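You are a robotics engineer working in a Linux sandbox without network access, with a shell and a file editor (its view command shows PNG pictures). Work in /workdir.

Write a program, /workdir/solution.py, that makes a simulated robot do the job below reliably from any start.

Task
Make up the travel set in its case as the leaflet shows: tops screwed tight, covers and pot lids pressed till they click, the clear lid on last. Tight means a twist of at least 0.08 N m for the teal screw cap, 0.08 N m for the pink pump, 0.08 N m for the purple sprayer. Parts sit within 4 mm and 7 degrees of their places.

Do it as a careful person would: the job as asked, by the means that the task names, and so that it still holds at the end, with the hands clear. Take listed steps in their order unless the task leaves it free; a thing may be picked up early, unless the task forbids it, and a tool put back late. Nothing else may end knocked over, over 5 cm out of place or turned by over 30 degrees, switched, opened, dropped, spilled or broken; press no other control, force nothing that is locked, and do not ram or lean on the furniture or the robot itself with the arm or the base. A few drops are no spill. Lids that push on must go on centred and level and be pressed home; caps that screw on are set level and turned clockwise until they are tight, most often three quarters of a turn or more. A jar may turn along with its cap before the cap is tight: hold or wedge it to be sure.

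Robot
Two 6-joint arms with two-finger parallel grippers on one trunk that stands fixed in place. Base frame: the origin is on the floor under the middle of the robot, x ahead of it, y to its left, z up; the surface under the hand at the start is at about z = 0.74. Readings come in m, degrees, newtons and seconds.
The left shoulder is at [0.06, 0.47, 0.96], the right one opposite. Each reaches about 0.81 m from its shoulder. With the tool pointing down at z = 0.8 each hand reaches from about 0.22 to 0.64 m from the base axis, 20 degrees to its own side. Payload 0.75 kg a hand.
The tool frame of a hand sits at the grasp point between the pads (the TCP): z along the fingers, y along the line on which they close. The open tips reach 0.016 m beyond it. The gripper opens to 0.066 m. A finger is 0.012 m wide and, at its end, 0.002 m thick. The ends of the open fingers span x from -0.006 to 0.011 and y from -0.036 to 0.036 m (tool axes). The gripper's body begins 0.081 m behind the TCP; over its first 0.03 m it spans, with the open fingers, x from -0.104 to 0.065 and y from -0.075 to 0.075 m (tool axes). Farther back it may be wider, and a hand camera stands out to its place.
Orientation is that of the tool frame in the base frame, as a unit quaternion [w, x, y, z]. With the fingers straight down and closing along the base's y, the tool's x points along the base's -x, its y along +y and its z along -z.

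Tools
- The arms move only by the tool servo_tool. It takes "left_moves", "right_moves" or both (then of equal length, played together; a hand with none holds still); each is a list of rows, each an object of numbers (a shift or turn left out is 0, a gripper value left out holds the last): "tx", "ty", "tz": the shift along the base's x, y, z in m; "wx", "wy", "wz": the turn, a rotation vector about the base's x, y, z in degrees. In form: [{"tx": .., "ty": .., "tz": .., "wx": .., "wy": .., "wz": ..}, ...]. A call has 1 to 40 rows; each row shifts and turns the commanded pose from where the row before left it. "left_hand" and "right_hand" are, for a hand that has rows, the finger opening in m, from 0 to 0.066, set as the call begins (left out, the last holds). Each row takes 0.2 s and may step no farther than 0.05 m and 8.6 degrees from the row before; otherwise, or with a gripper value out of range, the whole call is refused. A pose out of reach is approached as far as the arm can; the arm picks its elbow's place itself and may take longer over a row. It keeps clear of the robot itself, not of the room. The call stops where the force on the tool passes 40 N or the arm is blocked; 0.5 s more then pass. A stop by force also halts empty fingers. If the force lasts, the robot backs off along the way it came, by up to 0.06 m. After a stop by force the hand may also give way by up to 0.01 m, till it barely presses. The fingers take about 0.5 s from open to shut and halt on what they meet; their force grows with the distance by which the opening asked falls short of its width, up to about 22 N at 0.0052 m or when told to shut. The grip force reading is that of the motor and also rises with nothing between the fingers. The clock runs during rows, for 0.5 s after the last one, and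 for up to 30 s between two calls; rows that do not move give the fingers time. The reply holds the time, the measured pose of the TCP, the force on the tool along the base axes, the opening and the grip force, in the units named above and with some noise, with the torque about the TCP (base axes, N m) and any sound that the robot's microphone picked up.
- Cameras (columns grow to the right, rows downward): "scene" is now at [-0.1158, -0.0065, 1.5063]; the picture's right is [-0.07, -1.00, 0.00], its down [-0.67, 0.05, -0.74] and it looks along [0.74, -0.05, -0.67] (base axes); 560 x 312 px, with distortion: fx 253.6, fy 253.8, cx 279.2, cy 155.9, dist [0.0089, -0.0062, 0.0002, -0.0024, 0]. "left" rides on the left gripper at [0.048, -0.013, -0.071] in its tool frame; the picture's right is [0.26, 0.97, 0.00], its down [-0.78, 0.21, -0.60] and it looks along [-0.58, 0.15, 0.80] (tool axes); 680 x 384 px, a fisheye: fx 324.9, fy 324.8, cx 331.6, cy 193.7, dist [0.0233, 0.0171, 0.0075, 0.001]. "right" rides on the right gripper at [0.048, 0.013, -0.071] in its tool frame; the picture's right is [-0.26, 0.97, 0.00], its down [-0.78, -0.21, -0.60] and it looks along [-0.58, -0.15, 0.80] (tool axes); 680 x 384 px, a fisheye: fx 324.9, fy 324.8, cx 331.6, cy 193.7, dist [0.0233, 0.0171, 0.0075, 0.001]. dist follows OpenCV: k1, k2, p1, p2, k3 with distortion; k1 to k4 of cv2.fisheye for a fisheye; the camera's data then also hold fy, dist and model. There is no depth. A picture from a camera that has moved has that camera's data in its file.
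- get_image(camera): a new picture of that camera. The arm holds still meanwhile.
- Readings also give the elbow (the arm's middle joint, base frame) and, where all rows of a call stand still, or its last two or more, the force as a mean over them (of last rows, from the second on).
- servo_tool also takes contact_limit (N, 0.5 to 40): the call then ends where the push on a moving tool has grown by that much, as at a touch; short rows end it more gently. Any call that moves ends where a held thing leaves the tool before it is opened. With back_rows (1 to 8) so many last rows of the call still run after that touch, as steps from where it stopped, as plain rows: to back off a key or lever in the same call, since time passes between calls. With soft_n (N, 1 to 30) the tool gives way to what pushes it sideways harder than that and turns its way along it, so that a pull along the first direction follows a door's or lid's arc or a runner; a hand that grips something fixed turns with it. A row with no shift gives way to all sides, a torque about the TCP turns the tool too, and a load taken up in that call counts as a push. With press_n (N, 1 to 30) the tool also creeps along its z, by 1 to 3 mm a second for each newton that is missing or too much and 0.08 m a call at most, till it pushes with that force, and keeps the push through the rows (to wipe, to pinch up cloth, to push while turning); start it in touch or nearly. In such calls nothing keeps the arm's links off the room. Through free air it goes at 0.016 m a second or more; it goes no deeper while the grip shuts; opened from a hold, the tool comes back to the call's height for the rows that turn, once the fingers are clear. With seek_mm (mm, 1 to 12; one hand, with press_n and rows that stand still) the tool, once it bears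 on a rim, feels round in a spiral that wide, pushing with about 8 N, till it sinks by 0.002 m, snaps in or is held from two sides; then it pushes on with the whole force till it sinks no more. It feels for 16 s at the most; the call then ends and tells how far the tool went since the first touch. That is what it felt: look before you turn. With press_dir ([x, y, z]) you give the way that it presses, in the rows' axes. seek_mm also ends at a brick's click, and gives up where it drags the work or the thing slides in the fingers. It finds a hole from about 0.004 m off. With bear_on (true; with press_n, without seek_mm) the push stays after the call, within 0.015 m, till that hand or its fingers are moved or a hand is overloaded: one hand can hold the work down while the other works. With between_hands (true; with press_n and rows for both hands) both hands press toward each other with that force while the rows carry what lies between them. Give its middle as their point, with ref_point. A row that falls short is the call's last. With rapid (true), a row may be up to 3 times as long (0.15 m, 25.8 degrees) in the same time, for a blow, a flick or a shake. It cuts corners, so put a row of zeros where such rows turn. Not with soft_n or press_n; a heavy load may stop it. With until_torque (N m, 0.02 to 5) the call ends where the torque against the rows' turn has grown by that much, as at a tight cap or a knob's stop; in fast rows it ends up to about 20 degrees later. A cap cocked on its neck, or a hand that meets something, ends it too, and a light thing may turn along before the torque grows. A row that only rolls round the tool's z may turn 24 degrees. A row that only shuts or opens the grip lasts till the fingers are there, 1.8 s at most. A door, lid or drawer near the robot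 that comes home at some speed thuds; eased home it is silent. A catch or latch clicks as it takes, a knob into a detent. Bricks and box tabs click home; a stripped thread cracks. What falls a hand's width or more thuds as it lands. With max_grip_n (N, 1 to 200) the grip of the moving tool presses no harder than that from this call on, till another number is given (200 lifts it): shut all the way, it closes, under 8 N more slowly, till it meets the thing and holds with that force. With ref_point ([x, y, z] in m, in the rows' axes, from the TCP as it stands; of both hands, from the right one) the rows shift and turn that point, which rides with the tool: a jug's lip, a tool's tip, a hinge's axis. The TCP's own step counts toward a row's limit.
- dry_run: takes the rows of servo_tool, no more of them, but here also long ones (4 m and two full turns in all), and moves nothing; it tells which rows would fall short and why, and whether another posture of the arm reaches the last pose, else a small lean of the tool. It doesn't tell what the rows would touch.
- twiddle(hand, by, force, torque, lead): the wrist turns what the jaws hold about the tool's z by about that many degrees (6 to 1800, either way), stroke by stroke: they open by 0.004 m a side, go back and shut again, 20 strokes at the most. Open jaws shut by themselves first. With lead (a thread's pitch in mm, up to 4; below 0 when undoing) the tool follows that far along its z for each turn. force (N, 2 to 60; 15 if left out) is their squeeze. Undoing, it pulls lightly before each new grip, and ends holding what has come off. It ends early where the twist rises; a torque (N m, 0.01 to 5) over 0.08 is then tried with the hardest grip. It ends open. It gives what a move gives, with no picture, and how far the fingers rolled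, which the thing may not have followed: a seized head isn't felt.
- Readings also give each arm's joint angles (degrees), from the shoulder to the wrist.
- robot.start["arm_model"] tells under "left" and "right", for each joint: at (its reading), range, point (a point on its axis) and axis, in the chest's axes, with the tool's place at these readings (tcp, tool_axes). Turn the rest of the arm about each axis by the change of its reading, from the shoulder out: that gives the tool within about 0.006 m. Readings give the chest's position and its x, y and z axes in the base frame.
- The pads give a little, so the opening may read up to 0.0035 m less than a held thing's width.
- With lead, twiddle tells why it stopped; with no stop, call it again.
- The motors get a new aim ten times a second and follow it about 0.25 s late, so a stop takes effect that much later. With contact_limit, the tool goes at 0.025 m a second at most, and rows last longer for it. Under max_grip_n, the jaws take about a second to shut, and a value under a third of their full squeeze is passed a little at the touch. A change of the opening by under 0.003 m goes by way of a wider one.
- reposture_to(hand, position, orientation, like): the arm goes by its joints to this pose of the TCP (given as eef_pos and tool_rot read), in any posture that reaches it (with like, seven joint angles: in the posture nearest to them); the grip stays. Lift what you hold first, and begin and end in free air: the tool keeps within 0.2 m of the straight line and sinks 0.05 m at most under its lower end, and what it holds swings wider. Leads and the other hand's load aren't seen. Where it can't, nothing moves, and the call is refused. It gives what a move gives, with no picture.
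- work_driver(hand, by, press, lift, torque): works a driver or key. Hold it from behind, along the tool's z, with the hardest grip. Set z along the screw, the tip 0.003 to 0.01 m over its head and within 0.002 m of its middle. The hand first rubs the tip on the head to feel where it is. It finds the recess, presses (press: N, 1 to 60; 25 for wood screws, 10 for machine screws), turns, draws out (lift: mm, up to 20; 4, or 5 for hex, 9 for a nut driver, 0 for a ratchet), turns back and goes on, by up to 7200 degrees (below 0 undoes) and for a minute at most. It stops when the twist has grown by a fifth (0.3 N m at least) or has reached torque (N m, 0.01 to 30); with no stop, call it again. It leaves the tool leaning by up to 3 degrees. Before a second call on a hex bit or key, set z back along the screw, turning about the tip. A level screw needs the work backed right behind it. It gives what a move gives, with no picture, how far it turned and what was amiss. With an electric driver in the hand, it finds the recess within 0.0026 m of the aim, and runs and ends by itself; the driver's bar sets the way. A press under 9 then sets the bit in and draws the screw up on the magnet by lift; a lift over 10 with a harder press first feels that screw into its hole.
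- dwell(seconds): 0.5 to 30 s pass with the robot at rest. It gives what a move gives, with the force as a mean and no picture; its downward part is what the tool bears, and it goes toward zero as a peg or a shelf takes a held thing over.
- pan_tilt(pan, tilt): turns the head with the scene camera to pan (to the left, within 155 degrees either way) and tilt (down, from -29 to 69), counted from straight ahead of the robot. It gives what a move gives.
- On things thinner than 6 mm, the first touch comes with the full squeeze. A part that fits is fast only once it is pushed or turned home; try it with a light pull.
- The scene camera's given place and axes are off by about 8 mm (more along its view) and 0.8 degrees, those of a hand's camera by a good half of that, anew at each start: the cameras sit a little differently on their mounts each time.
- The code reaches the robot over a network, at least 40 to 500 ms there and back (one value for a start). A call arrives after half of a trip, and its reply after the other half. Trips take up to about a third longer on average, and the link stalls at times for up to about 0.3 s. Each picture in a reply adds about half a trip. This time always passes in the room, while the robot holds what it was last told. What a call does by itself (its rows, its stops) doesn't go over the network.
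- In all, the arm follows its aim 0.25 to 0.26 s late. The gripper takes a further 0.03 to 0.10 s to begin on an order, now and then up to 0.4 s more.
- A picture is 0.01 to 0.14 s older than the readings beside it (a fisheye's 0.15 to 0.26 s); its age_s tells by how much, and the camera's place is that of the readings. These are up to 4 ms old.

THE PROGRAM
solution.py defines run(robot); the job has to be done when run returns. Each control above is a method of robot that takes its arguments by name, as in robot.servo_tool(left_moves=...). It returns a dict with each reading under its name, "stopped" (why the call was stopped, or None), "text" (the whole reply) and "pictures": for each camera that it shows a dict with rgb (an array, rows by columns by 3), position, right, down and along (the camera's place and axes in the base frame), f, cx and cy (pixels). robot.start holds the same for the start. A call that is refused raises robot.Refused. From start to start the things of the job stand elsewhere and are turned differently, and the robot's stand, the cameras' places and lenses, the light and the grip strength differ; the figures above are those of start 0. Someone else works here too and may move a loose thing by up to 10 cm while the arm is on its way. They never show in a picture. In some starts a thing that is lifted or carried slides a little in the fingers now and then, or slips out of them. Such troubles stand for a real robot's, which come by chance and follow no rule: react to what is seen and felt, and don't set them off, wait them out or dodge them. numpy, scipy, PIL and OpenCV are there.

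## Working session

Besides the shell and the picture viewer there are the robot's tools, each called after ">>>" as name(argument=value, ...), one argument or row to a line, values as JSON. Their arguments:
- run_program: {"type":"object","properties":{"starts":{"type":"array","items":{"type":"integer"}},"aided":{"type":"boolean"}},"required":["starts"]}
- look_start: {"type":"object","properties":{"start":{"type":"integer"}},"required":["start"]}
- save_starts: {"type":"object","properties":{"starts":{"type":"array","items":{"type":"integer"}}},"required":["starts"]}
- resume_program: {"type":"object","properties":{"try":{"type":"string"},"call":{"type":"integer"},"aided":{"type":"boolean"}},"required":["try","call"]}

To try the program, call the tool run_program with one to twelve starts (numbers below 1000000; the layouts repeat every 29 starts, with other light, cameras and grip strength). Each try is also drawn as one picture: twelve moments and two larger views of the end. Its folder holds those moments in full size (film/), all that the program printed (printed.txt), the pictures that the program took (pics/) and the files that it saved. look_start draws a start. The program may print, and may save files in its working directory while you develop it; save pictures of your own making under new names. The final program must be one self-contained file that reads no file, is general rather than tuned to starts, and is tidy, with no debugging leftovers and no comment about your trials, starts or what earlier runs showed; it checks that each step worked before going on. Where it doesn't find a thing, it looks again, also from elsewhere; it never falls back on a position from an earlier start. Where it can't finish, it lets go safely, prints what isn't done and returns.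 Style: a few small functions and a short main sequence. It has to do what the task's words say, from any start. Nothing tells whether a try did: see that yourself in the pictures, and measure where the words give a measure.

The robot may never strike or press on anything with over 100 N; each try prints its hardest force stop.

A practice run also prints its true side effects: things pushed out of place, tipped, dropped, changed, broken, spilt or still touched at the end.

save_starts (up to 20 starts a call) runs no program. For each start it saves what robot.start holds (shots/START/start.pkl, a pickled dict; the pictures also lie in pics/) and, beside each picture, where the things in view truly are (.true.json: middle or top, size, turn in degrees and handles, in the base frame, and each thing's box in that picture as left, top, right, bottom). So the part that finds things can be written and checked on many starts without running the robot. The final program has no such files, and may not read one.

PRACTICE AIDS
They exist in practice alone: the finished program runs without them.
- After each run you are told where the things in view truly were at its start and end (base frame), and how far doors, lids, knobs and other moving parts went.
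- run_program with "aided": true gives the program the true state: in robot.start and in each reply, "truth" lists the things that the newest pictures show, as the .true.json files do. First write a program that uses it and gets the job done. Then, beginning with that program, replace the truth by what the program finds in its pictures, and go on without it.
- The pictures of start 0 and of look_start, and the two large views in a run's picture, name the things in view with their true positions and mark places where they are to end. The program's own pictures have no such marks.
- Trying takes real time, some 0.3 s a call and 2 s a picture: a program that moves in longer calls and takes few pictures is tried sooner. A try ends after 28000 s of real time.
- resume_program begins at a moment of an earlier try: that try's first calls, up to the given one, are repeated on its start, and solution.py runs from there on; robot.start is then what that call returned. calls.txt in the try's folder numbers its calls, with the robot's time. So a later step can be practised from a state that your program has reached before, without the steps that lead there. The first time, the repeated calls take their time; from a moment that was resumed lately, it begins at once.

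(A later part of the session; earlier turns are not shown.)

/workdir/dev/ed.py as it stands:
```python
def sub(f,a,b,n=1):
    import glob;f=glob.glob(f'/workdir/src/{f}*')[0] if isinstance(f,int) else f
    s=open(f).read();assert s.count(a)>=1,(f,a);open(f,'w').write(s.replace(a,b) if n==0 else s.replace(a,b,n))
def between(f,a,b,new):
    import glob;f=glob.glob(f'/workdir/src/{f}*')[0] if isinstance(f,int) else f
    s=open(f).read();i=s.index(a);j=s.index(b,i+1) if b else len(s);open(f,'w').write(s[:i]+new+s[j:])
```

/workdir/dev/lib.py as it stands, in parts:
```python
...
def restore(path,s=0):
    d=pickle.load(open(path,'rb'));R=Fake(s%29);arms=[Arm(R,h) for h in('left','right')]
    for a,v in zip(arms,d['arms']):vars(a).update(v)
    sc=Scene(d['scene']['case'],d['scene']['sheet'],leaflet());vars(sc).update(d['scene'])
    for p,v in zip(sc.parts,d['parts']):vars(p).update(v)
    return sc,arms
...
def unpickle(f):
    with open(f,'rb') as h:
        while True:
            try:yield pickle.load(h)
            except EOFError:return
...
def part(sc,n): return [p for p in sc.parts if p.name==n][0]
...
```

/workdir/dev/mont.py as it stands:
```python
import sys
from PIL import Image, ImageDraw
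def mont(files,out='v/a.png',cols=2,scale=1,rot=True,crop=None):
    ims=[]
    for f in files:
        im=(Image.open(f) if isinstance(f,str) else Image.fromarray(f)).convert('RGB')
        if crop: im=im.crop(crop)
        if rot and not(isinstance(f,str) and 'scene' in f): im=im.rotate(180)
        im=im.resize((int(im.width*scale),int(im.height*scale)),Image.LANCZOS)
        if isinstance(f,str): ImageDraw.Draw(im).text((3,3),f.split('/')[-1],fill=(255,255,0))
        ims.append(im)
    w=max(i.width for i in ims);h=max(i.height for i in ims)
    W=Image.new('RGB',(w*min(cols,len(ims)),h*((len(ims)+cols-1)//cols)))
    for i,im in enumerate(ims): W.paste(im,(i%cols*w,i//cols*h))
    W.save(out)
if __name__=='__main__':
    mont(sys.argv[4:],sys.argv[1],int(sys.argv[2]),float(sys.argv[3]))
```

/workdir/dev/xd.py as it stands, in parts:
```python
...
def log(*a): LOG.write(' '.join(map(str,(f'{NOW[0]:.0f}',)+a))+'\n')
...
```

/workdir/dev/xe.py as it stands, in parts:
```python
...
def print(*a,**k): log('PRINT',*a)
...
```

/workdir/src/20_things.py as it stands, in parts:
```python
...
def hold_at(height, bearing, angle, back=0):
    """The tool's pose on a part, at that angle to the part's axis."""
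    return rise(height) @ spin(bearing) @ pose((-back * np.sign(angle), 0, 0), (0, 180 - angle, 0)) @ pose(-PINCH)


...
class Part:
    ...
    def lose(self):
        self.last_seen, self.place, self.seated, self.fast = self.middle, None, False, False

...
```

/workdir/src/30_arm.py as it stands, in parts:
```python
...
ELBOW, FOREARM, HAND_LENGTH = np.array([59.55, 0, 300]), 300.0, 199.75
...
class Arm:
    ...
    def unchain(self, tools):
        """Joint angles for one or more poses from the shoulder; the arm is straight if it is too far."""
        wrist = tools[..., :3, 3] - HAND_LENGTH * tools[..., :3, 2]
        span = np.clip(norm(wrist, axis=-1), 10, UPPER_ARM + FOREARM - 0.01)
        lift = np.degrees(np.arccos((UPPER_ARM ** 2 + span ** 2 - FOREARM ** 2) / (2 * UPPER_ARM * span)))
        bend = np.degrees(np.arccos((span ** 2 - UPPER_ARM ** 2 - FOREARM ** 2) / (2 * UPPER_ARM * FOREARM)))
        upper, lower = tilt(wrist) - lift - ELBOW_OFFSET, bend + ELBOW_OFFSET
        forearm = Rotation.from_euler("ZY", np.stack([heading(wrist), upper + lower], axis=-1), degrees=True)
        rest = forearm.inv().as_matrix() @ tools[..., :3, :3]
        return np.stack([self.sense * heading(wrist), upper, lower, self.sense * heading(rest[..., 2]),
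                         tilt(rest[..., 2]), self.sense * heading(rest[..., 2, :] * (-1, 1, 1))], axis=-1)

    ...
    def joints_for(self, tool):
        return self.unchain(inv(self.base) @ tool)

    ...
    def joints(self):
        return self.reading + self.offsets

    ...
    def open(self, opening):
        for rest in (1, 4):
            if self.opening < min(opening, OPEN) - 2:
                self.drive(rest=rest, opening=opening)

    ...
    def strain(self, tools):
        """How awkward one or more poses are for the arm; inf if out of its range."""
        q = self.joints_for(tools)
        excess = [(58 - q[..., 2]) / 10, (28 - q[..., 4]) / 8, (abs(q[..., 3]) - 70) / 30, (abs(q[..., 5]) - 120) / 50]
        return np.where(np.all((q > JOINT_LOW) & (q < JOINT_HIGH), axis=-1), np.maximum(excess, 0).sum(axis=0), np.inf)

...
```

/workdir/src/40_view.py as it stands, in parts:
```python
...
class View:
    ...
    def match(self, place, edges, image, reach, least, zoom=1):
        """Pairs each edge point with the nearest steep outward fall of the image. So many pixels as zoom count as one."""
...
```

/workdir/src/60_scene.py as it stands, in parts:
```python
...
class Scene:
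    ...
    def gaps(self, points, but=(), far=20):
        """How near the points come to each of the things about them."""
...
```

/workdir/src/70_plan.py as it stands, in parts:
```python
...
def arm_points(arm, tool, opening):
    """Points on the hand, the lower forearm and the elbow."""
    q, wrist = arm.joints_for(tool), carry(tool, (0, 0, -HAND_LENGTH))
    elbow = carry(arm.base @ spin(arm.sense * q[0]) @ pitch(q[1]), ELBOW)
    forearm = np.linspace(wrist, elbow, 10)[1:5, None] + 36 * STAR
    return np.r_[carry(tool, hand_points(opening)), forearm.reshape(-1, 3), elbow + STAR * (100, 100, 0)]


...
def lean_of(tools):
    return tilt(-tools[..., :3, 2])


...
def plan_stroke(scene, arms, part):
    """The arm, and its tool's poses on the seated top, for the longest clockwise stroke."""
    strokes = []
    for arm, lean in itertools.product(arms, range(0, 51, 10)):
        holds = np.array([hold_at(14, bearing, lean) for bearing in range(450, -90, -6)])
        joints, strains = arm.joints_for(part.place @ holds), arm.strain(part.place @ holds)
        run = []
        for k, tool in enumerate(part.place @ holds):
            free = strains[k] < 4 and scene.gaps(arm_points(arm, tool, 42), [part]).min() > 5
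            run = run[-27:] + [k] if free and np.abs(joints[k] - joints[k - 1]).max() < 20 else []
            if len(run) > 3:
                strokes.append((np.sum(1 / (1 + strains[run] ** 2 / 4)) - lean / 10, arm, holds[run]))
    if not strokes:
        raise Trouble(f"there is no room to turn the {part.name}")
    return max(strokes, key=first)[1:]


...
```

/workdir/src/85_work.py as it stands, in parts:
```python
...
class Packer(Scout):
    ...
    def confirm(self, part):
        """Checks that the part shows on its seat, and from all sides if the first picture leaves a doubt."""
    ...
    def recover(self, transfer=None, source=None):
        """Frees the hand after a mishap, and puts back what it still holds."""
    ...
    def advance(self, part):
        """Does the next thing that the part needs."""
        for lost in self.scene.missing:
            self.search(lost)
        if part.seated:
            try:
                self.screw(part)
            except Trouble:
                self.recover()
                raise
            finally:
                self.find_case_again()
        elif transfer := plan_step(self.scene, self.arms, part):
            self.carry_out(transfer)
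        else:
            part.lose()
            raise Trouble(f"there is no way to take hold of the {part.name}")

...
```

View /workdir/v/a.png

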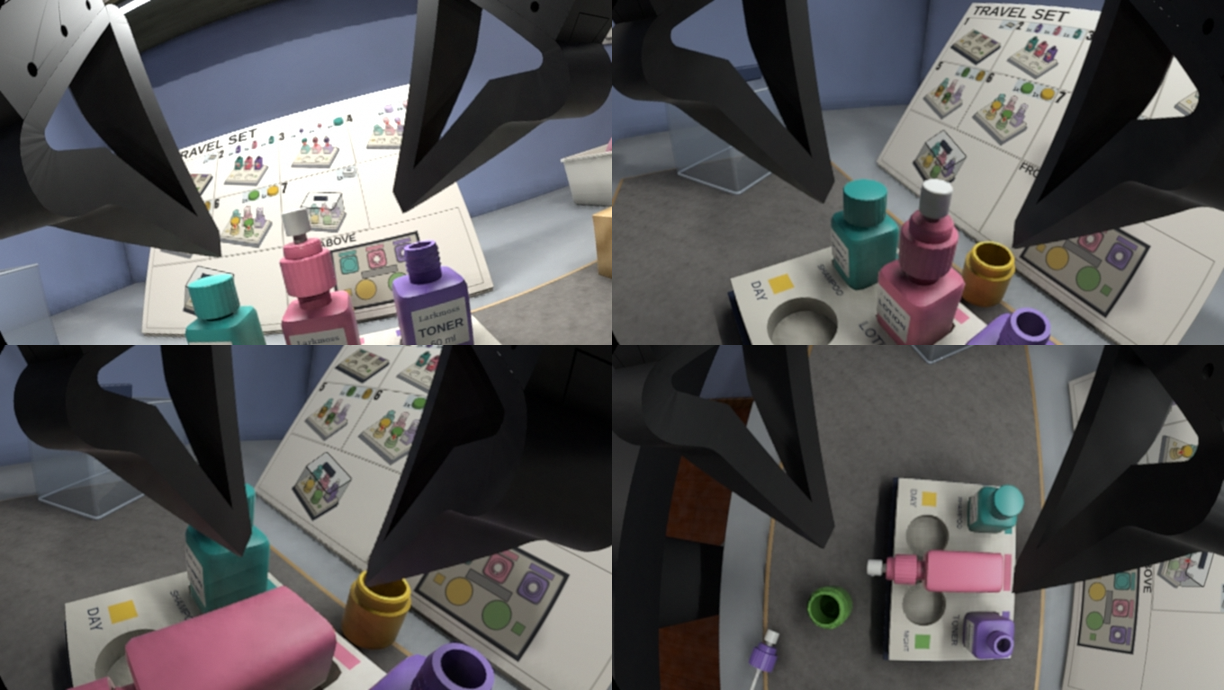

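```bash
cd /workdir && cat > dev/q7.py <<'E'
exec(open('dev/lib.py').read())
R=[]
for f in sorted(glob.glob('runs/04[0-9]*/drives.pkl')):
    for d in unpickle(f):
        if not d['stopped']:R.append((d['aim'][2],*(d['aim']-d['reading']),f[5:16],d['t'],[b for b in d['by'] if b not in('move','mv','g','glide','mm')][0],d['aim'].round()))
A=np.array([r[:7] for r in R])
for lo in list(range(14,44,2))+[50,70]:
    m=(A[:,0]>=lo)&(A[:,0]<lo+2)
    if m.any():print(lo,m.sum(),'elbow',np.percentile(A[m,3],[1,50,99]).round(1),'wrist',np.percentile(A[m,5],[1,50,99]).round(1))
for r in R:
    if r[0]<30.5:print(np.round(r[:7],1),*r[7:])
E
python dev/q7.py | cut -c1-150 | head -70; grep -h "short\|reach" runs/04*/log.txt | cut -d' ' -f2- | cut -c1-160 | sort | uniq -c | sort -rn | head
```

```text
14 2 elbow [-0.5  0.2  0.9] wrist [-0.8 -0.5 -0.2]
16 5 elbow [-2.7  0.2  3.6] wrist [-2.4 -0.5  0.9]
18 9 elbow [-3.9 -0.7  5. ] wrist [-3.4 -0.1  1.8]
20 12 elbow [-2.7 -0.8  2.6] wrist [-1.8  0.1  0.5]
22 11 elbow [-3.9 -0.   1. ] wrist [-0.5 -0.3  2.1]
24 5 elbow [-2.4 -0.1  6.4] wrist [-3.8 -0.8  0.9]
26 16 elbow [-4.9 -1.7  1.1] wrist [-0.9  0.4  2.3]
28 108 elbow [-2.9 -0.8  1.5] wrist [-1.2  0.2  1.8]
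30 337 elbow [-3.1 -0.6  1.9] wrist [-1.4  0.1  1.7]
32 799 elbow [-3.2 -0.5  1.8] wrist [-1.6  0.   1.7]
34 837 elbow [-2.9 -0.5  1.7] wrist [-1.4 -0.   1.6]
36 1122 elbow [-2.9 -0.5  1.6] wrist [-1.2 -0.   1.7]
38 1177 elbow [-2.7 -0.5  1.5] wrist [-1.2  0.   1.7]
40 1056 elbow [-2.9 -0.4  1.5] wrist [-1.3 -0.   1.6]
42 949 elbow [-2.7 -0.4  1.1] wrist [-1.  -0.   1.6]
50 1009 elbow [-2.1 -0.3  1.2] wrist [-1.  -0.1  1.1]
70 1027 elbow [-1.4 -0.3  0.7] wrist [-0.7 -0.   0.7]
[30.5 -0.3 -0.7 -0.7  0.3  0.2 -0.5] 040_start10 715.9 screw [ 36.  63.  30.  27.  72. -69.]
[30.3 -0.2 -2.9  1.2  0.1 -1.2 -0.1] 040_start10 717.1 screw [ 37.  61.  30.  27.  72. -68.]
[30.3 -0.2 -2.9  0.9  0.5 -0.4 -0.1] 040_start10 718.2 open [ 37.  61.  30.  27.  72. -68.]
[29.7  0.4  1.2 -4.2  0.4  2.2 -1.1] 040_start10 866.6 screw [ 53.  63.  30. -32.  77.  78.]
[30.3 -0.   0.2 -3.1  0.5  0.8 -1.1] 040_start12 403.5 settle [ 51.  62.  30. -31.  83.  89.]
[30.3  0.1 -0.1 -2.4  0.5  0.5 -0.7] 040_start12 405.6 shut_on [ 51.  62.  30. -31.  83.  89.]
[26.2  0.2  1.6 -5.3 -0.9  2.4  1.2] 040_start12 413.1 screw [ 31.  64.  26.  30.  86. -92.]
[30.2  0.  -2.5  0.4  0.1 -0.5 -0.1] 040_start13 381.4 screw [ 32.  61.  30.  27.  82. -89.]
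[30.2 -0.  -2.2 -0.8  0.3  0.7  0.2] 040_start13 382.6 open [ 32.  61.  30.  27.  82. -89.]
[29.3 -0.3 -0.3 -1.1 -0.2  0.6  0.1] 040_start13 397.1 screw [ 32.  63.  29.  27.  83. -89.]
[30.2 -0.2 -1.5 -2.6 -0.1  1.4  0.5] 040_start13 397.9 screw [ 32.  61.  30.  27.  83. -90.]
[30.2 -0.2 -1.4 -2.8  0.1  1.5  0.6] 040_start13 398.7 open [ 32.  61.  30.  27.  83. -90.]
[29.1 -0.2 -0.2 -2.2 -0.2  1.4  0.4] 040_start13 412.9 screw [ 32.  63.  29.  27.  83. -89.]
[29.7 -0.5 -0.6  0.   0.1 -0.  -0.6] 040_start13 514.7 screw [ 37.  63.  30.  25.  72. -69.]
[28.8  0.2 -3.4  1.7  0.4 -1.6 -0.6] 040_start13 515.7 screw [ 38.  61.  29.  25.  72. -68.]
[28.8  0.2 -2.9  0.6  0.1 -0.6  0. ] 040_start13 516.7 open [ 38.  61.  29.  25.  72. -68.]
[30.2 -0.3 -1.2  0.8  0.3 -0.6 -0.5] 040_start13 528.9 screw [ 37.  63.  30.  24.  71. -68.]
[28.5 -0.1 -1.2 -0.2  0.  -0.5 -0.1] 040_start13 529.7 screw [ 38.  64.  29.  24.  72. -68.]
[28.5 -0.1 -1.7  1.2  0.3 -1.1 -0.2] 040_start13 530.8 open [ 38.  64.  29.  24.  72. -68.]
[29.7 -0.4 -1.2  0.8  0.  -0.5 -0.6] 040_start13 560.2 screw [ 37.  63.  30.  25.  72. -69.]
[28.   0.1 -1.5  0.1 -0.1 -0.4  0.3] 040_start13 561.2 screw [ 38.  63.  28.  25.  73. -68.]
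[28.   0.1 -1.5  0.1  0.2 -0.2  0.3] 040_start13 562.2 open [ 38.  63.  28.  25.  73. -68.]
[29.  -0.5 -0.7 -0.6  0.2  0.3 -0.1] 040_start13 577.3 screw [ 37.  64.  29.  24.  73. -69.]
[28.7  0.2 -2.6 -0.9  0.1  0.1 -0.1] 040_start13 578.1 screw [ 38.  62.  29.  24.  72. -69.]
[28.7  0.1 -2.4  0.2  0.3 -0.3  0. ] 040_start13 579.1 open [ 38.  62.  29.  24.  72. -69.]
[28.6 -0.3 -0.  -2.1  0.2  1.4  0.4] 040_start13 591.6 screw [ 37.  64.  29.  25.  73. -69.]
[29.7 -0.3 -0.7 -0.4  0.1  0.2 -0.2] 040_start13 604.7 screw [ 37.  63.  30.  25.  72. -69.]
[29.2 -0.2 -2.9 -0.5  0.1 -0.  -0.3] 040_start13 605.5 screw [ 38.  61.  29.  25.  72. -69.]
[29.2 -0.2 -2.4 -0.7  0.1  0.7  0. ] 040_start13 606.5 open [ 38.  61.  29.  25.  72. -69.]
[30.5 -0.2 -1.7  0.5  0.1 -0.6 -0. ] 040_start14 1014.2 screw [ 33.  64.  30.  35.  77. -87.]
[30.5 -0.2 -1.9  1.1  0.4 -0.9 -0.4] 040_start14 1016.4 shut_on [ 33.  64.  30.  35.  77. -87.]
[30.5 -0.6 -1.2  0.3  0.6 -0.9 -0.8] 040_start14 1027.5 screw [ 33.  64.  30.  35.  77. -88.]
[28.   0.1 -0.2 -2.1  0.2  0.8 -0.3] 040_start6/ 422.6 travel [ 38.  58.  28.   7.  87. 126.]
[29.   0.4 -0.2 -1.7  0.1  0.6 -0.1] 040_start6/ 424.4 insert [ 38.  61.  29.   8.  84. 125.]
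[29.   0.3 -0.9 -0.8 -0.1  0.1 -0.2] 040_start6/ 425.4 insert [ 38.  61.  29.   8.  84. 125.]
[26.4  0.3 -0.4 -2.  -0.2  0.8  0.5] 040_start6/ 426.2 settle [ 38.  62.  26.   8.  86. 126.]
[28.8  0.2 -2.9  0.3 -0.1 -0.3 -0.2] 040_start6/ 427.0 settle [ 38.  59.  29.   8.  84. 125.]
[29.1  0.2 -2.6 -0.  -0.2  0.1 -0.2] 040_start6/ 427.8 sink [ 38.  60.  29.   8.  84. 125.]
[29.2  0.2 -2.4 -0.6 -0.2  0.5 -0.2] 040_start6/ 428.6 sink [ 38.  60.  29.   8.  84. 125.]
[29.4  0.2 -2.  -0.9 -0.3  0.5 -0.2] 040_start6/ 429.4 sink [ 38.  60.  29.   8.  84. 125.]
[29.5  0.2 -2.  -0.8 -0.3  0.3 -0.2] 040_start6/ 430.2 sink [ 38.  60.  29.   8.  84. 125.]
[29.6  0.2 -1.9 -0.8 -0.4  0.4 -0.2] 040_start6/ 431.1 sink [ 38.  60.  30.   8.  84. 125.]
[29.8  0.2 -1.5 -1.7 -0.4  1.1 -0.1] 040_start6/ 431.9 sink [ 38.  60.  30.   7.  83. 125.]
[30.  -0.2 -3.  -0.1 -0.4 -0.4  0.2] 040_start6/ 441.0 release [ 37.  56.  30.   8.  86. 126.]
[30.5  0.2 -1.2 -0.4  0.2 -0.1 -0.3] 042_start15 579.7 screw [ 53.  62.  30. -28.  74.  71.]
[30.3  0.2 -1.1 -0.7  0.1  0.1 -0. ] 042_start15 581.3 shut_on [ 53.  62.  30. -28.  74.  71.]
[30.4 -0.3 -0.3 -1.1 -0.3  0.5  0.2] 042_start15 585.6 screw [ 36.  63.  30.  27.  74. -63.]
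[30.5  0.3 -1.1 -0.5 -0.3  0.2  0.4] 042_start15 592.6 screw [ 53.  62.  30. -28.  74.  72.]
[29.   0.4 -3.6  1.2 -0.  -0.9  0.1] 042_start17 478.9 release [ 53.  56.  29. -28.  89.  87.]
[30.4 -0.4 -0.7 -1.1  0.1 -0.1 -0.3] 042_start17 813.6 screw [ 34.  62.  30.  30.  76. -76.]
[29.6 -0.3 -1.6 -1.6 -0.2  0.5  0.7] 042_start17 815.3 settle [ 34.  61.  30.  30.  76. -75.]
[29.3 -0.3 -0.9 -1.  -0.   0.1  0.2] 042_start17 816.2 settle [ 34.  62.  29.  30.  76. -75.]
[30.4 -0.2 -0.9 -0.8  0.1  0.1 -0.3] 042_start17 831.5 screw [ 34.  62.  30.  30.  76. -76.]
      1    !! right hand out of reach, approached as far as the arm can: row 2 (row 2: the arm would meet the robot's body; short by 0.007 m and 0.0 degrees)
      1    !! left hand out of reach, approached as far as the arm can: row 24 (row 24: joint 2 at its end (1 is at the shoulder); short by 0.007 m and 1.0 degrees)
```

```bash
cd /workdir && sed -n 384,393p runs/047_start76/calls.txt; python - <<'E'
exec(open('dev/lib.py').read())
C=[]
for d in unpickle('runs/047_start76/drives.pkl'):
    if 620<d['t']<632:
        for c in d['calls']:
            C.append(c);R=np.array([list(r.values()) for r in c['left_moves']])*[1000,1000,1000,1,1,1];print(d['t'],len(R),R.sum(0),{k:v for k,v in c.items() if k!='left_moves'},d['aim'],d['goal'])
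open('solution.py','w').write(f'''C={C!r}
def run(robot):
    for c in C[:3]:
        print(robot.dry_run(left_moves=c['left_moves'])['text'][:400])
        r=robot.servo_tool(**c);print([l for l in r['text'].split('\\n') if not l.startswith(('right','chest','head'))])
''')
E
sed -i 's/np.float64(\([^)]*\))/\1/g' solution.py; python -c "import solution"
```

```text
384 611.4 s get_image
385 613.2 s servo_tool
386 614.1 s servo_tool
387 614.9 s servo_tool
388 616.5 s servo_tool
389 622.4 s servo_tool
390 623.3 s servo_tool
391 624.3 s servo_tool
392 630.7 s servo_tool
393 630.8 s get_image
622.4 26 [   9.99    8.1    -6.68    0.25  -13.87 -153.97] {'until_torque': 0.1} [ 30.15  62.77  30.6   34.4   83.86 -90.51] [ 30.38  63.25  31.26  34.63  83.79 -90.13]
623.3 1 [10.93 -3.06 25.96 -1.8  -2.06  0.94] {} [ 29.75  63.56  24.41  34.76  85.78 -88.52] [ 30.   64.5  25.3  34.7  85.7 -88.9]
624.3 1 [0. 0. 0. 0. 0. 0.] {'left_hand': 0.042} [ 29.75  63.56  24.41  34.76  85.78 -88.52] [ 30.   64.5  25.3  34.7  85.7 -88.9]
630.7 29 [-19.45  -4.37 -30.82  -1.1   19.29 152.42] {} [ 49.67  60.29  33.58 -25.55  81.15  90.9 ] [ 49.42  61.22  34.47 -25.63  81.07  90.52]
631.9 2 [ 0.95 -0.35 -2.93  0.88  0.23 -1.07] {'left_hand': 0.042} [ 49.55  61.41  31.34 -25.59  81.82  89.17] [ 49.3   62.35  32.22 -25.58  81.74  89.55]
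```

>>> resume_program(
  try="047_start76",
  call=388,
)

```text
start 76: the program ran to its end; ended at 625 s after 6 calls; force stops 0; side effects: none; picture: runs/048_start76/film.png
truly, at the start (base frame, m): teal travel bottle middle [0.552, 0.237, 0.79], turned -145.0 degrees; pink travel bottle middle [0.351, 0.262, 0.79], turned 123.0 degrees; purple travel bottle middle [0.333, 0.486, 0.782], turned 98.0 degrees; yellow travel pot middle [0.602, 0.076, 0.768], turned -80.0 degrees; green travel pot middle [0.379, 0.026, 0.768], turned -101.0 degrees; clear case lid middle [0.496, 0.425, 0.816], turned 38.0 degrees; teal screw cap middle [0.628, -0.274, 0.752], turned -99.0 degrees; pink pump middle [0.482, -0.219, 0.76], turned -5.0 degrees; purple sprayer middle [0.305, -0.05, 0.765], turned 167.0 degrees; pink pump cover middle [0.343, -0.343, 0.753], turned -175.0 degrees; purple sprayer cover middle [0.415, -0.239, 0.762], turned -81.0 degrees; yellow pot lid middle [0.551, -0.319, 0.754], turned 27.0 degrees; green pot lid middle [0.478, -0.328, 0.752], turned -31.0 degrees; travel case middle [0.495, 0.068, 0.764], turned -90.0 degrees; brown felt board middle [0.455, 0.068, 0.771], turned -90.0 degrees
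truly, at the end (base frame, m): teal travel bottle middle [0.526, 0.122, 0.796], turned -93.0 degrees; pink travel bottle middle [0.476, 0.072, 0.797], turned -125.0 degrees; purple travel bottle middle [0.526, 0.009, 0.796], turned -91.0 degrees; yellow travel pot middle [0.602, 0.076, 0.768], turned -80.0 degrees; green travel pot middle [0.379, 0.026, 0.768], turned -101.0 degrees; clear case lid middle [0.496, 0.425, 0.816], turned 38.0 degrees; teal screw cap middle [0.526, 0.122, 0.832], turned 131.0 degrees; pink pump middle [0.453, 0.088, 0.797], turned -125.0 degrees; purple sprayer middle [0.305, -0.05, 0.765], turned 167.0 degrees; pink pump cover middle [0.343, -0.343, 0.753], turned -175.0 degrees; purple sprayer cover middle [0.415, -0.239, 0.762], turned -81.0 degrees; yellow pot lid middle [0.551, -0.319, 0.754], turned 27.0 degrees; green pot lid middle [0.478, -0.328, 0.752], turned -31.0 degrees; travel case middle [0.499, 0.066, 0.764], turned -90.0 degrees; brown felt board middle [0.455, 0.068, 0.771], turned -90.0 degrees; travel set leaflet middle [0.753, 0.124, 0.873], turned -94.0 degrees
truly, parts that move: pedal bin lid turns from 0 (shut) to 94 (open) degrees: -0 at the start, -0 to -0 on the way, -0 at the end
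every row is in reach
['time_s: 622.8', 'left_eef_pos: [0.531, 0.0672, 0.867]', 'left_tool_rot: [0.172, 0.817, 0.492, -0.249]', 'left_ft_force: [-4.0, 1.2, 7.3]', 'left_torque: [-0.05, -0.15, 0.02]', 'left_grip_width: 0.0239', 'left_finger_force: 15.4', 'left_joint angles: [29.9, 65.7, 0.0, 24.0, 35.0, 87.0, -88.9]', 'left_elbow: [0.3175, 0.326, 1.0276]', "left joints allow a turn about the tool's z of: [80.0, -260.0]"]
every row is in reach
['time_s: 623.7', 'left_eef_pos: [0.538, 0.0635, 0.9136]', 'left_tool_rot: [0.201, 0.821, 0.484, -0.226]', 'left_ft_force: [-12.5, 8.1, 3.8]', 'left_torque: [0.02, -0.02, -0.01]', 'left_grip_width: 0.0239', 'left_finger_force: 15.2', 'left_joint angles: [30.0, 63.5, 0.0, 19.5, 34.4, 88.8, -87.2]', 'left_elbow: [0.3168, 0.3216, 1.0401]', "left joints allow a turn about the tool's z of: [90.0, -260.0]"]
every row is in reach
['time_s: 624.9', 'left_eef_pos: [0.5372, 0.0647, 0.9284]', 'left_tool_rot: [0.205, 0.821, 0.483, -0.224]', 'left_ft_force: [-20.9, 11.5, 3.4]', 'left_mean force: [-19.16, 10.84, 4.25]', 'left_torque: [0.0, -0.05, 0.03]', 'left_grip_width: 0.0419', 'left_finger_force: 0.0', 'left_joint angles: [30.0, 63.0, 0.0, 17.7, 34.4, 90.3, -86.2]', 'left_elbow: [0.3165, 0.3217, 1.0407]', "left joints allow a turn about the tool's z of: [90.0, -260.0]"]
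```

```bash
cd /workdir && d=$(ls runs | tail -1); cat runs/$d/printed.txt | cut -c1-900
```

```text
every row is in reach
['time_s: 622.8', 'left_eef_pos: [0.531, 0.0672, 0.867]', 'left_tool_rot: [0.172, 0.817, 0.492, -0.249]', 'left_ft_force: [-4.0, 1.2, 7.3]', 'left_torque: [-0.05, -0.15, 0.02]', 'left_grip_width: 0.0239', 'left_finger_force: 15.4', 'left_joint angles: [29.9, 65.7, 0.0, 24.0, 35.0, 87.0, -88.9]', 'left_elbow: [0.3175, 0.326, 1.0276]', "left joints allow a turn about the tool's z of: [80.0, -260.0]"]
every row is in reach
['time_s: 623.7', 'left_eef_pos: [0.538, 0.0635, 0.9136]', 'left_tool_rot: [0.201, 0.821, 0.484, -0.226]', 'left_ft_force: [-12.5, 8.1, 3.8]', 'left_torque: [0.02, -0.02, -0.01]', 'left_grip_width: 0.0239', 'left_finger_force: 15.2', 'left_joint angles: [30.0, 63.5, 0.0, 19.5, 34.4, 88.8, -87.2]', 'left_elbow: [0.3168, 0.3216, 1.0401]', "left joints allow a turn about the tool's z of: [90.0, -260.0]"]
every row is in reach
['time_s: 624.9', 'left_eef_pos: [0.5372, 0.0647, 0.9284]', 'left_tool_rot: [0.205, 0.821, 0.483, -0.224]', 'left_ft_force: [-20.9, 11.5, 3.4]', 'left_mean force: [-19.16, 10.84, 4.25]', 'left_torque: [0.0, -0.05, 0.03]', 'left_grip_width: 0.0419', 'left_finger_force: 0.0', 'left_joint angles: [30.0, 63.0, 0.0, 17.7, 34.4, 90.3, -86.2]', 'left_elbow: [0.3165, 0.3217, 1.0407]', "left joints allow a turn about the tool's z of: [90.0, -260.0]"]
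```

```bash
cd /workdir && python - <<'E'
exec(open('dev/ed.py').read())
sub(70,'free = strains[k] < 4 and scene','free = strains[k] < 4 and joints[k, 2] > 42 and scene')
sub(70,'''"""The arm, and its tool's poses on the seated top, for the longest clockwise stroke."""''','''"""The arm, and its tool's poses on the seated top, for the longest clockwise stroke with a well bent elbow."""''')
sub(30,'''; the arm is straight if it is too far."""''','''. If that is too far, the elbow still stays a little bent."""''')
sub(30,'UPPER_ARM + FOREARM - 0.01)','REACH + 5)')
sub(85,'''                self.recover()
                raise
''','''                self.recover()
                self.confirm(part)
                raise
''')
sub(20,'self.last_seen, self.place, self.seated, self.fast = self.middle, None, False, False','self.last_seen, self.place, self.seated, self.fast, self.turned = self.middle, None, False, False, 0')
E
cat > dev/q8.py <<'E'
exec(open('/workdir/dev/lib.py').read())
for f in sorted(glob.glob('runs/04[357]*/log.txt'))[int(sys.argv[1])::2]:
    o={}
    for l in open(f):
        m=re.match(r'\d+ == (.*) call (\d+)',l)
        if m and m[1] not in o:
            name,n=m[1],int(m[2]);sc,arms=restore(f[:-7]+f'state{n}.pkl',int(f.split('start')[1][:2]));p=part(sc,name)
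            if p.seated and not p.fast:
                try:a,h=plan_stroke(sc,arms,p);x=f'{a.side[0]}{len(h)} l{lean_of(p.place@h[0]):.0f} q{a.joints_for(p.place@h)[:,2].min():.0f}'
                except Trouble as e:x=e
                o[name]=x
    print(f[5:16],sc.case[:2,3].round(),*o.values(),sep=' | ')
E
(python dev/q8.py 0 > /tmp/a0 2>&1 & python dev/q8.py 1 > /tmp/a1 2>&1; wait); cat /tmp/a0 /tmp/a1
```

```text
043_start16 | [432.  56.] | l28 l0 q62 | l28 l10 q48 | r21 l40 q45
043_start23 | [494.  22.] | l24 l30 q42 | l16 l30 q45 | r21 l40 q44
043_start25 | [527.  29.] | l13 l40 q43 | r16 l40 q43
043_start27 | [497.  23.] | l24 l30 q43 | l16 l30 q43 | r19 l40 q42
045_start58 | [538.  68.] | l22 l30 q43 | l14 l30 q45 | r5 l50 q47
045_start60 | [482.  27.] | l23 l30 q45 | l15 l30 q44 | r22 l40 q42
045_start62 | [491. 111.] | l28 l0 q56 | l28 l20 q45 | l9 l20 q43
045_start64 | [474.  80.] | l28 l20 q44 | l22 l30 q43
045_start66 | [501.  15.] | l23 l30 q43 | l15 l30 q43 | r22 l40 q43
047_start67 | [493. 108.] | l28 l0 q57 | l28 l20 q45 | l9 l20 q43
047_start69 | [481. 118.] | l28 l0 q60 | l28 l10 q47 | l10 l20 q42
047_start71 | [485.  20.] | l23 l30 q45 | l16 l30 q42 | r21 l40 q44
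047_start73 | [469.  19.] | l22 l30 q45 | l14 l30 q44 | r21 l40 q43
047_start75 | [473.  13.] | l24 l30 q42 | l16 l30 q44 | r22 l40 q43
043_start22 | [507.  14.] | l23 l30 q44 | l16 l30 q45 | r20 l40 q43
043_start24 | [530. 175.] | l28 l0 q67 | l28 l0 q54 | l14 l10 q43
043_start26 | [524.  22.] | l14 l30 q44 | l6 l40 q45 | r15 l40 q45
043_start28 | [499. 116.] | l28 l0 q56 | l28 l20 q44 | l9 l30 q47
045_start59 | [506.  21.] | l23 l30 q47 | l16 l30 q45 | r21 l40 q46
045_start61 | [492.  21.] | l23 l30 q45 | l16 l30 q43 | r19 l40 q49
045_start63 | [498.  21.] | l23 l30 q43 | l15 l30 q42 | r21 l40 q43
045_start65 | [505. 160.] | l28 l0 q68 | l28 l0 q56 | l16 l10 q43
045_start83 | [554.  16.] | l18 l40 q47 | r8 l40 q42 | r16 l40 q42
047_start68 | [488.  25.] | l23 l30 q45 | l16 l30 q43 | r21 l40 q45
047_start70 | [491.  13.] | l24 l30 q44 | l16 l30 q46 | r21 l40 q43
047_start72 | [478.   4.] | l24 l30 q42 | l15 l30 q45 | r20 l40 q45
047_start74 | [435.  51.] | l28 l0 q62 | l28 l10 q48 | r21 l40 q47
047_start76 | [491.  90.] | l28 l10 q49 | l24 l30 q43 | r14 l40 q46
```

```bash
cd /workdir && python - <<'E'
exec(open('dev/ed.py').read())
between(70,'''    strokes = []
''','''    if not strokes:''','''    strokes = []
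    for arm, lean in itertools.product(arms, range(0, 56, 5)):
        holds = np.array([hold_at(14, bearing, lean) for bearing in range(450, -90, -6)])
        joints, strains = arm.joints_for(part.place @ holds), arm.strain(part.place @ holds)
        length = 0
        for k, tool in enumerate(part.place @ holds):
            free = strains[k] < 4 and scene.gaps(arm_points(arm, tool, 42), [part]).min() > 5
            length = min(length + 1, 28) if free and np.abs(joints[k] - joints[k - 1]).max() < 20 else 0
            for run in (slice(k - back, k + 1) for back in range(3, length)):
                ease = min(1, (joints[run, 2].min() - 30) / 12) ** 2 / (1 + strains[run] ** 2 / 4) / (1 + lean / 150)
                strokes.append((ease[1:].sum(), arm, holds[run]))
''')
E
(python dev/q8.py 0 > /tmp/a0 2>&1 & python dev/q8.py 1 > /tmp/a1 2>&1; wait); cat /tmp/a0 /tmp/a1
```

```text
043_start16 | [432.  56.] | l28 l0 q62 | l28 l10 q47 | r22 l40 q42
043_start23 | [494.  22.] | l24 l30 q42 | l18 l35 q45 | r20 l35 q46
043_start25 | [527.  29.] | l15 l45 q42 | r16 l40 q43
043_start27 | [497.  23.] | l24 l30 q43 | l18 l35 q43 | r19 l40 q42
045_start58 | [538.  68.] | l22 l30 q43 | l17 l35 q42 | r9 l45 q43
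045_start60 | [482.  27.] | l24 l35 q44 | l17 l35 q45 | r22 l40 q42
045_start62 | [491. 111.] | l28 l0 q56 | l28 l15 q45 | l10 l25 q44
045_start64 | [474.  80.] | l28 l15 q42 | l23 l35 q43
045_start66 | [501.  15.] | l24 l35 q42 | l17 l35 q43 | r22 l40 q43
047_start67 | [493. 108.] | l28 l0 q57 | l28 l15 q43 | l10 l25 q44
047_start69 | [481. 118.] | l28 l0 q60 | l28 l10 q46 | l10 l25 q47
047_start71 | [485.  20.] | l24 l35 q43 | l18 l35 q42 | r22 l40 q42
047_start73 | [469.  19.] | l23 l35 q45 | l16 l35 q46 | r20 l35 q42
047_start75 | [473.  13.] | l24 l30 q42 | l18 l35 q44 | r21 l35 q43
043_start22 | [507.  14.] | l24 l35 q44 | l18 l35 q45 | r20 l40 q43
043_start24 | [530. 175.] | l28 l0 q67 | l28 l0 q54 | l19 l5 q42
043_start26 | [524.  22.] | l17 l35 q42 | r10 l45 q43 | r15 l40 q45
043_start28 | [499. 116.] | l28 l0 q56 | l28 l15 q43 | l10 l25 q42
045_start59 | [506.  21.] | l24 l30 q42 | l18 l35 q45 | r21 l35 q42
045_start61 | [492.  21.] | l24 l35 q44 | l18 l35 q44 | r19 l35 q44
045_start63 | [498.  21.] | l23 l30 q43 | l17 l35 q42 | r20 l35 q42
045_start65 | [505. 160.] | l28 l0 q68 | l28 l0 q56 | l27 l5 q42
045_start83 | [554.  16.] | l19 l40 q42 | r10 l45 q46 | r16 l40 q42
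047_start68 | [488.  25.] | l24 l35 q43 | l18 l35 q43 | r21 l40 q45
047_start70 | [491.  13.] | l25 l35 q44 | l18 l35 q46 | r20 l35 q44
047_start72 | [478.   4.] | l24 l30 q42 | l17 l35 q46 | r20 l40 q45
047_start74 | [435.  51.] | l28 l0 q62 | l28 l10 q48 | r21 l35 q43
047_start76 | [491.  90.] | l28 l10 q49 | l25 l35 q43 | r14 l40 q46
```

```bash
cd /workdir && python - <<'E'
exec(open('dev/ed.py').read())
sub(70,'for run in (slice','for span in (slice');sub(70,'joints[run, 2]','joints[span, 2]');sub(70,'strains[run]','strains[span]');sub(70,'holds[run]','holds[span]')
E
dev/mk 1 && echo ok
```

```text
ok
```

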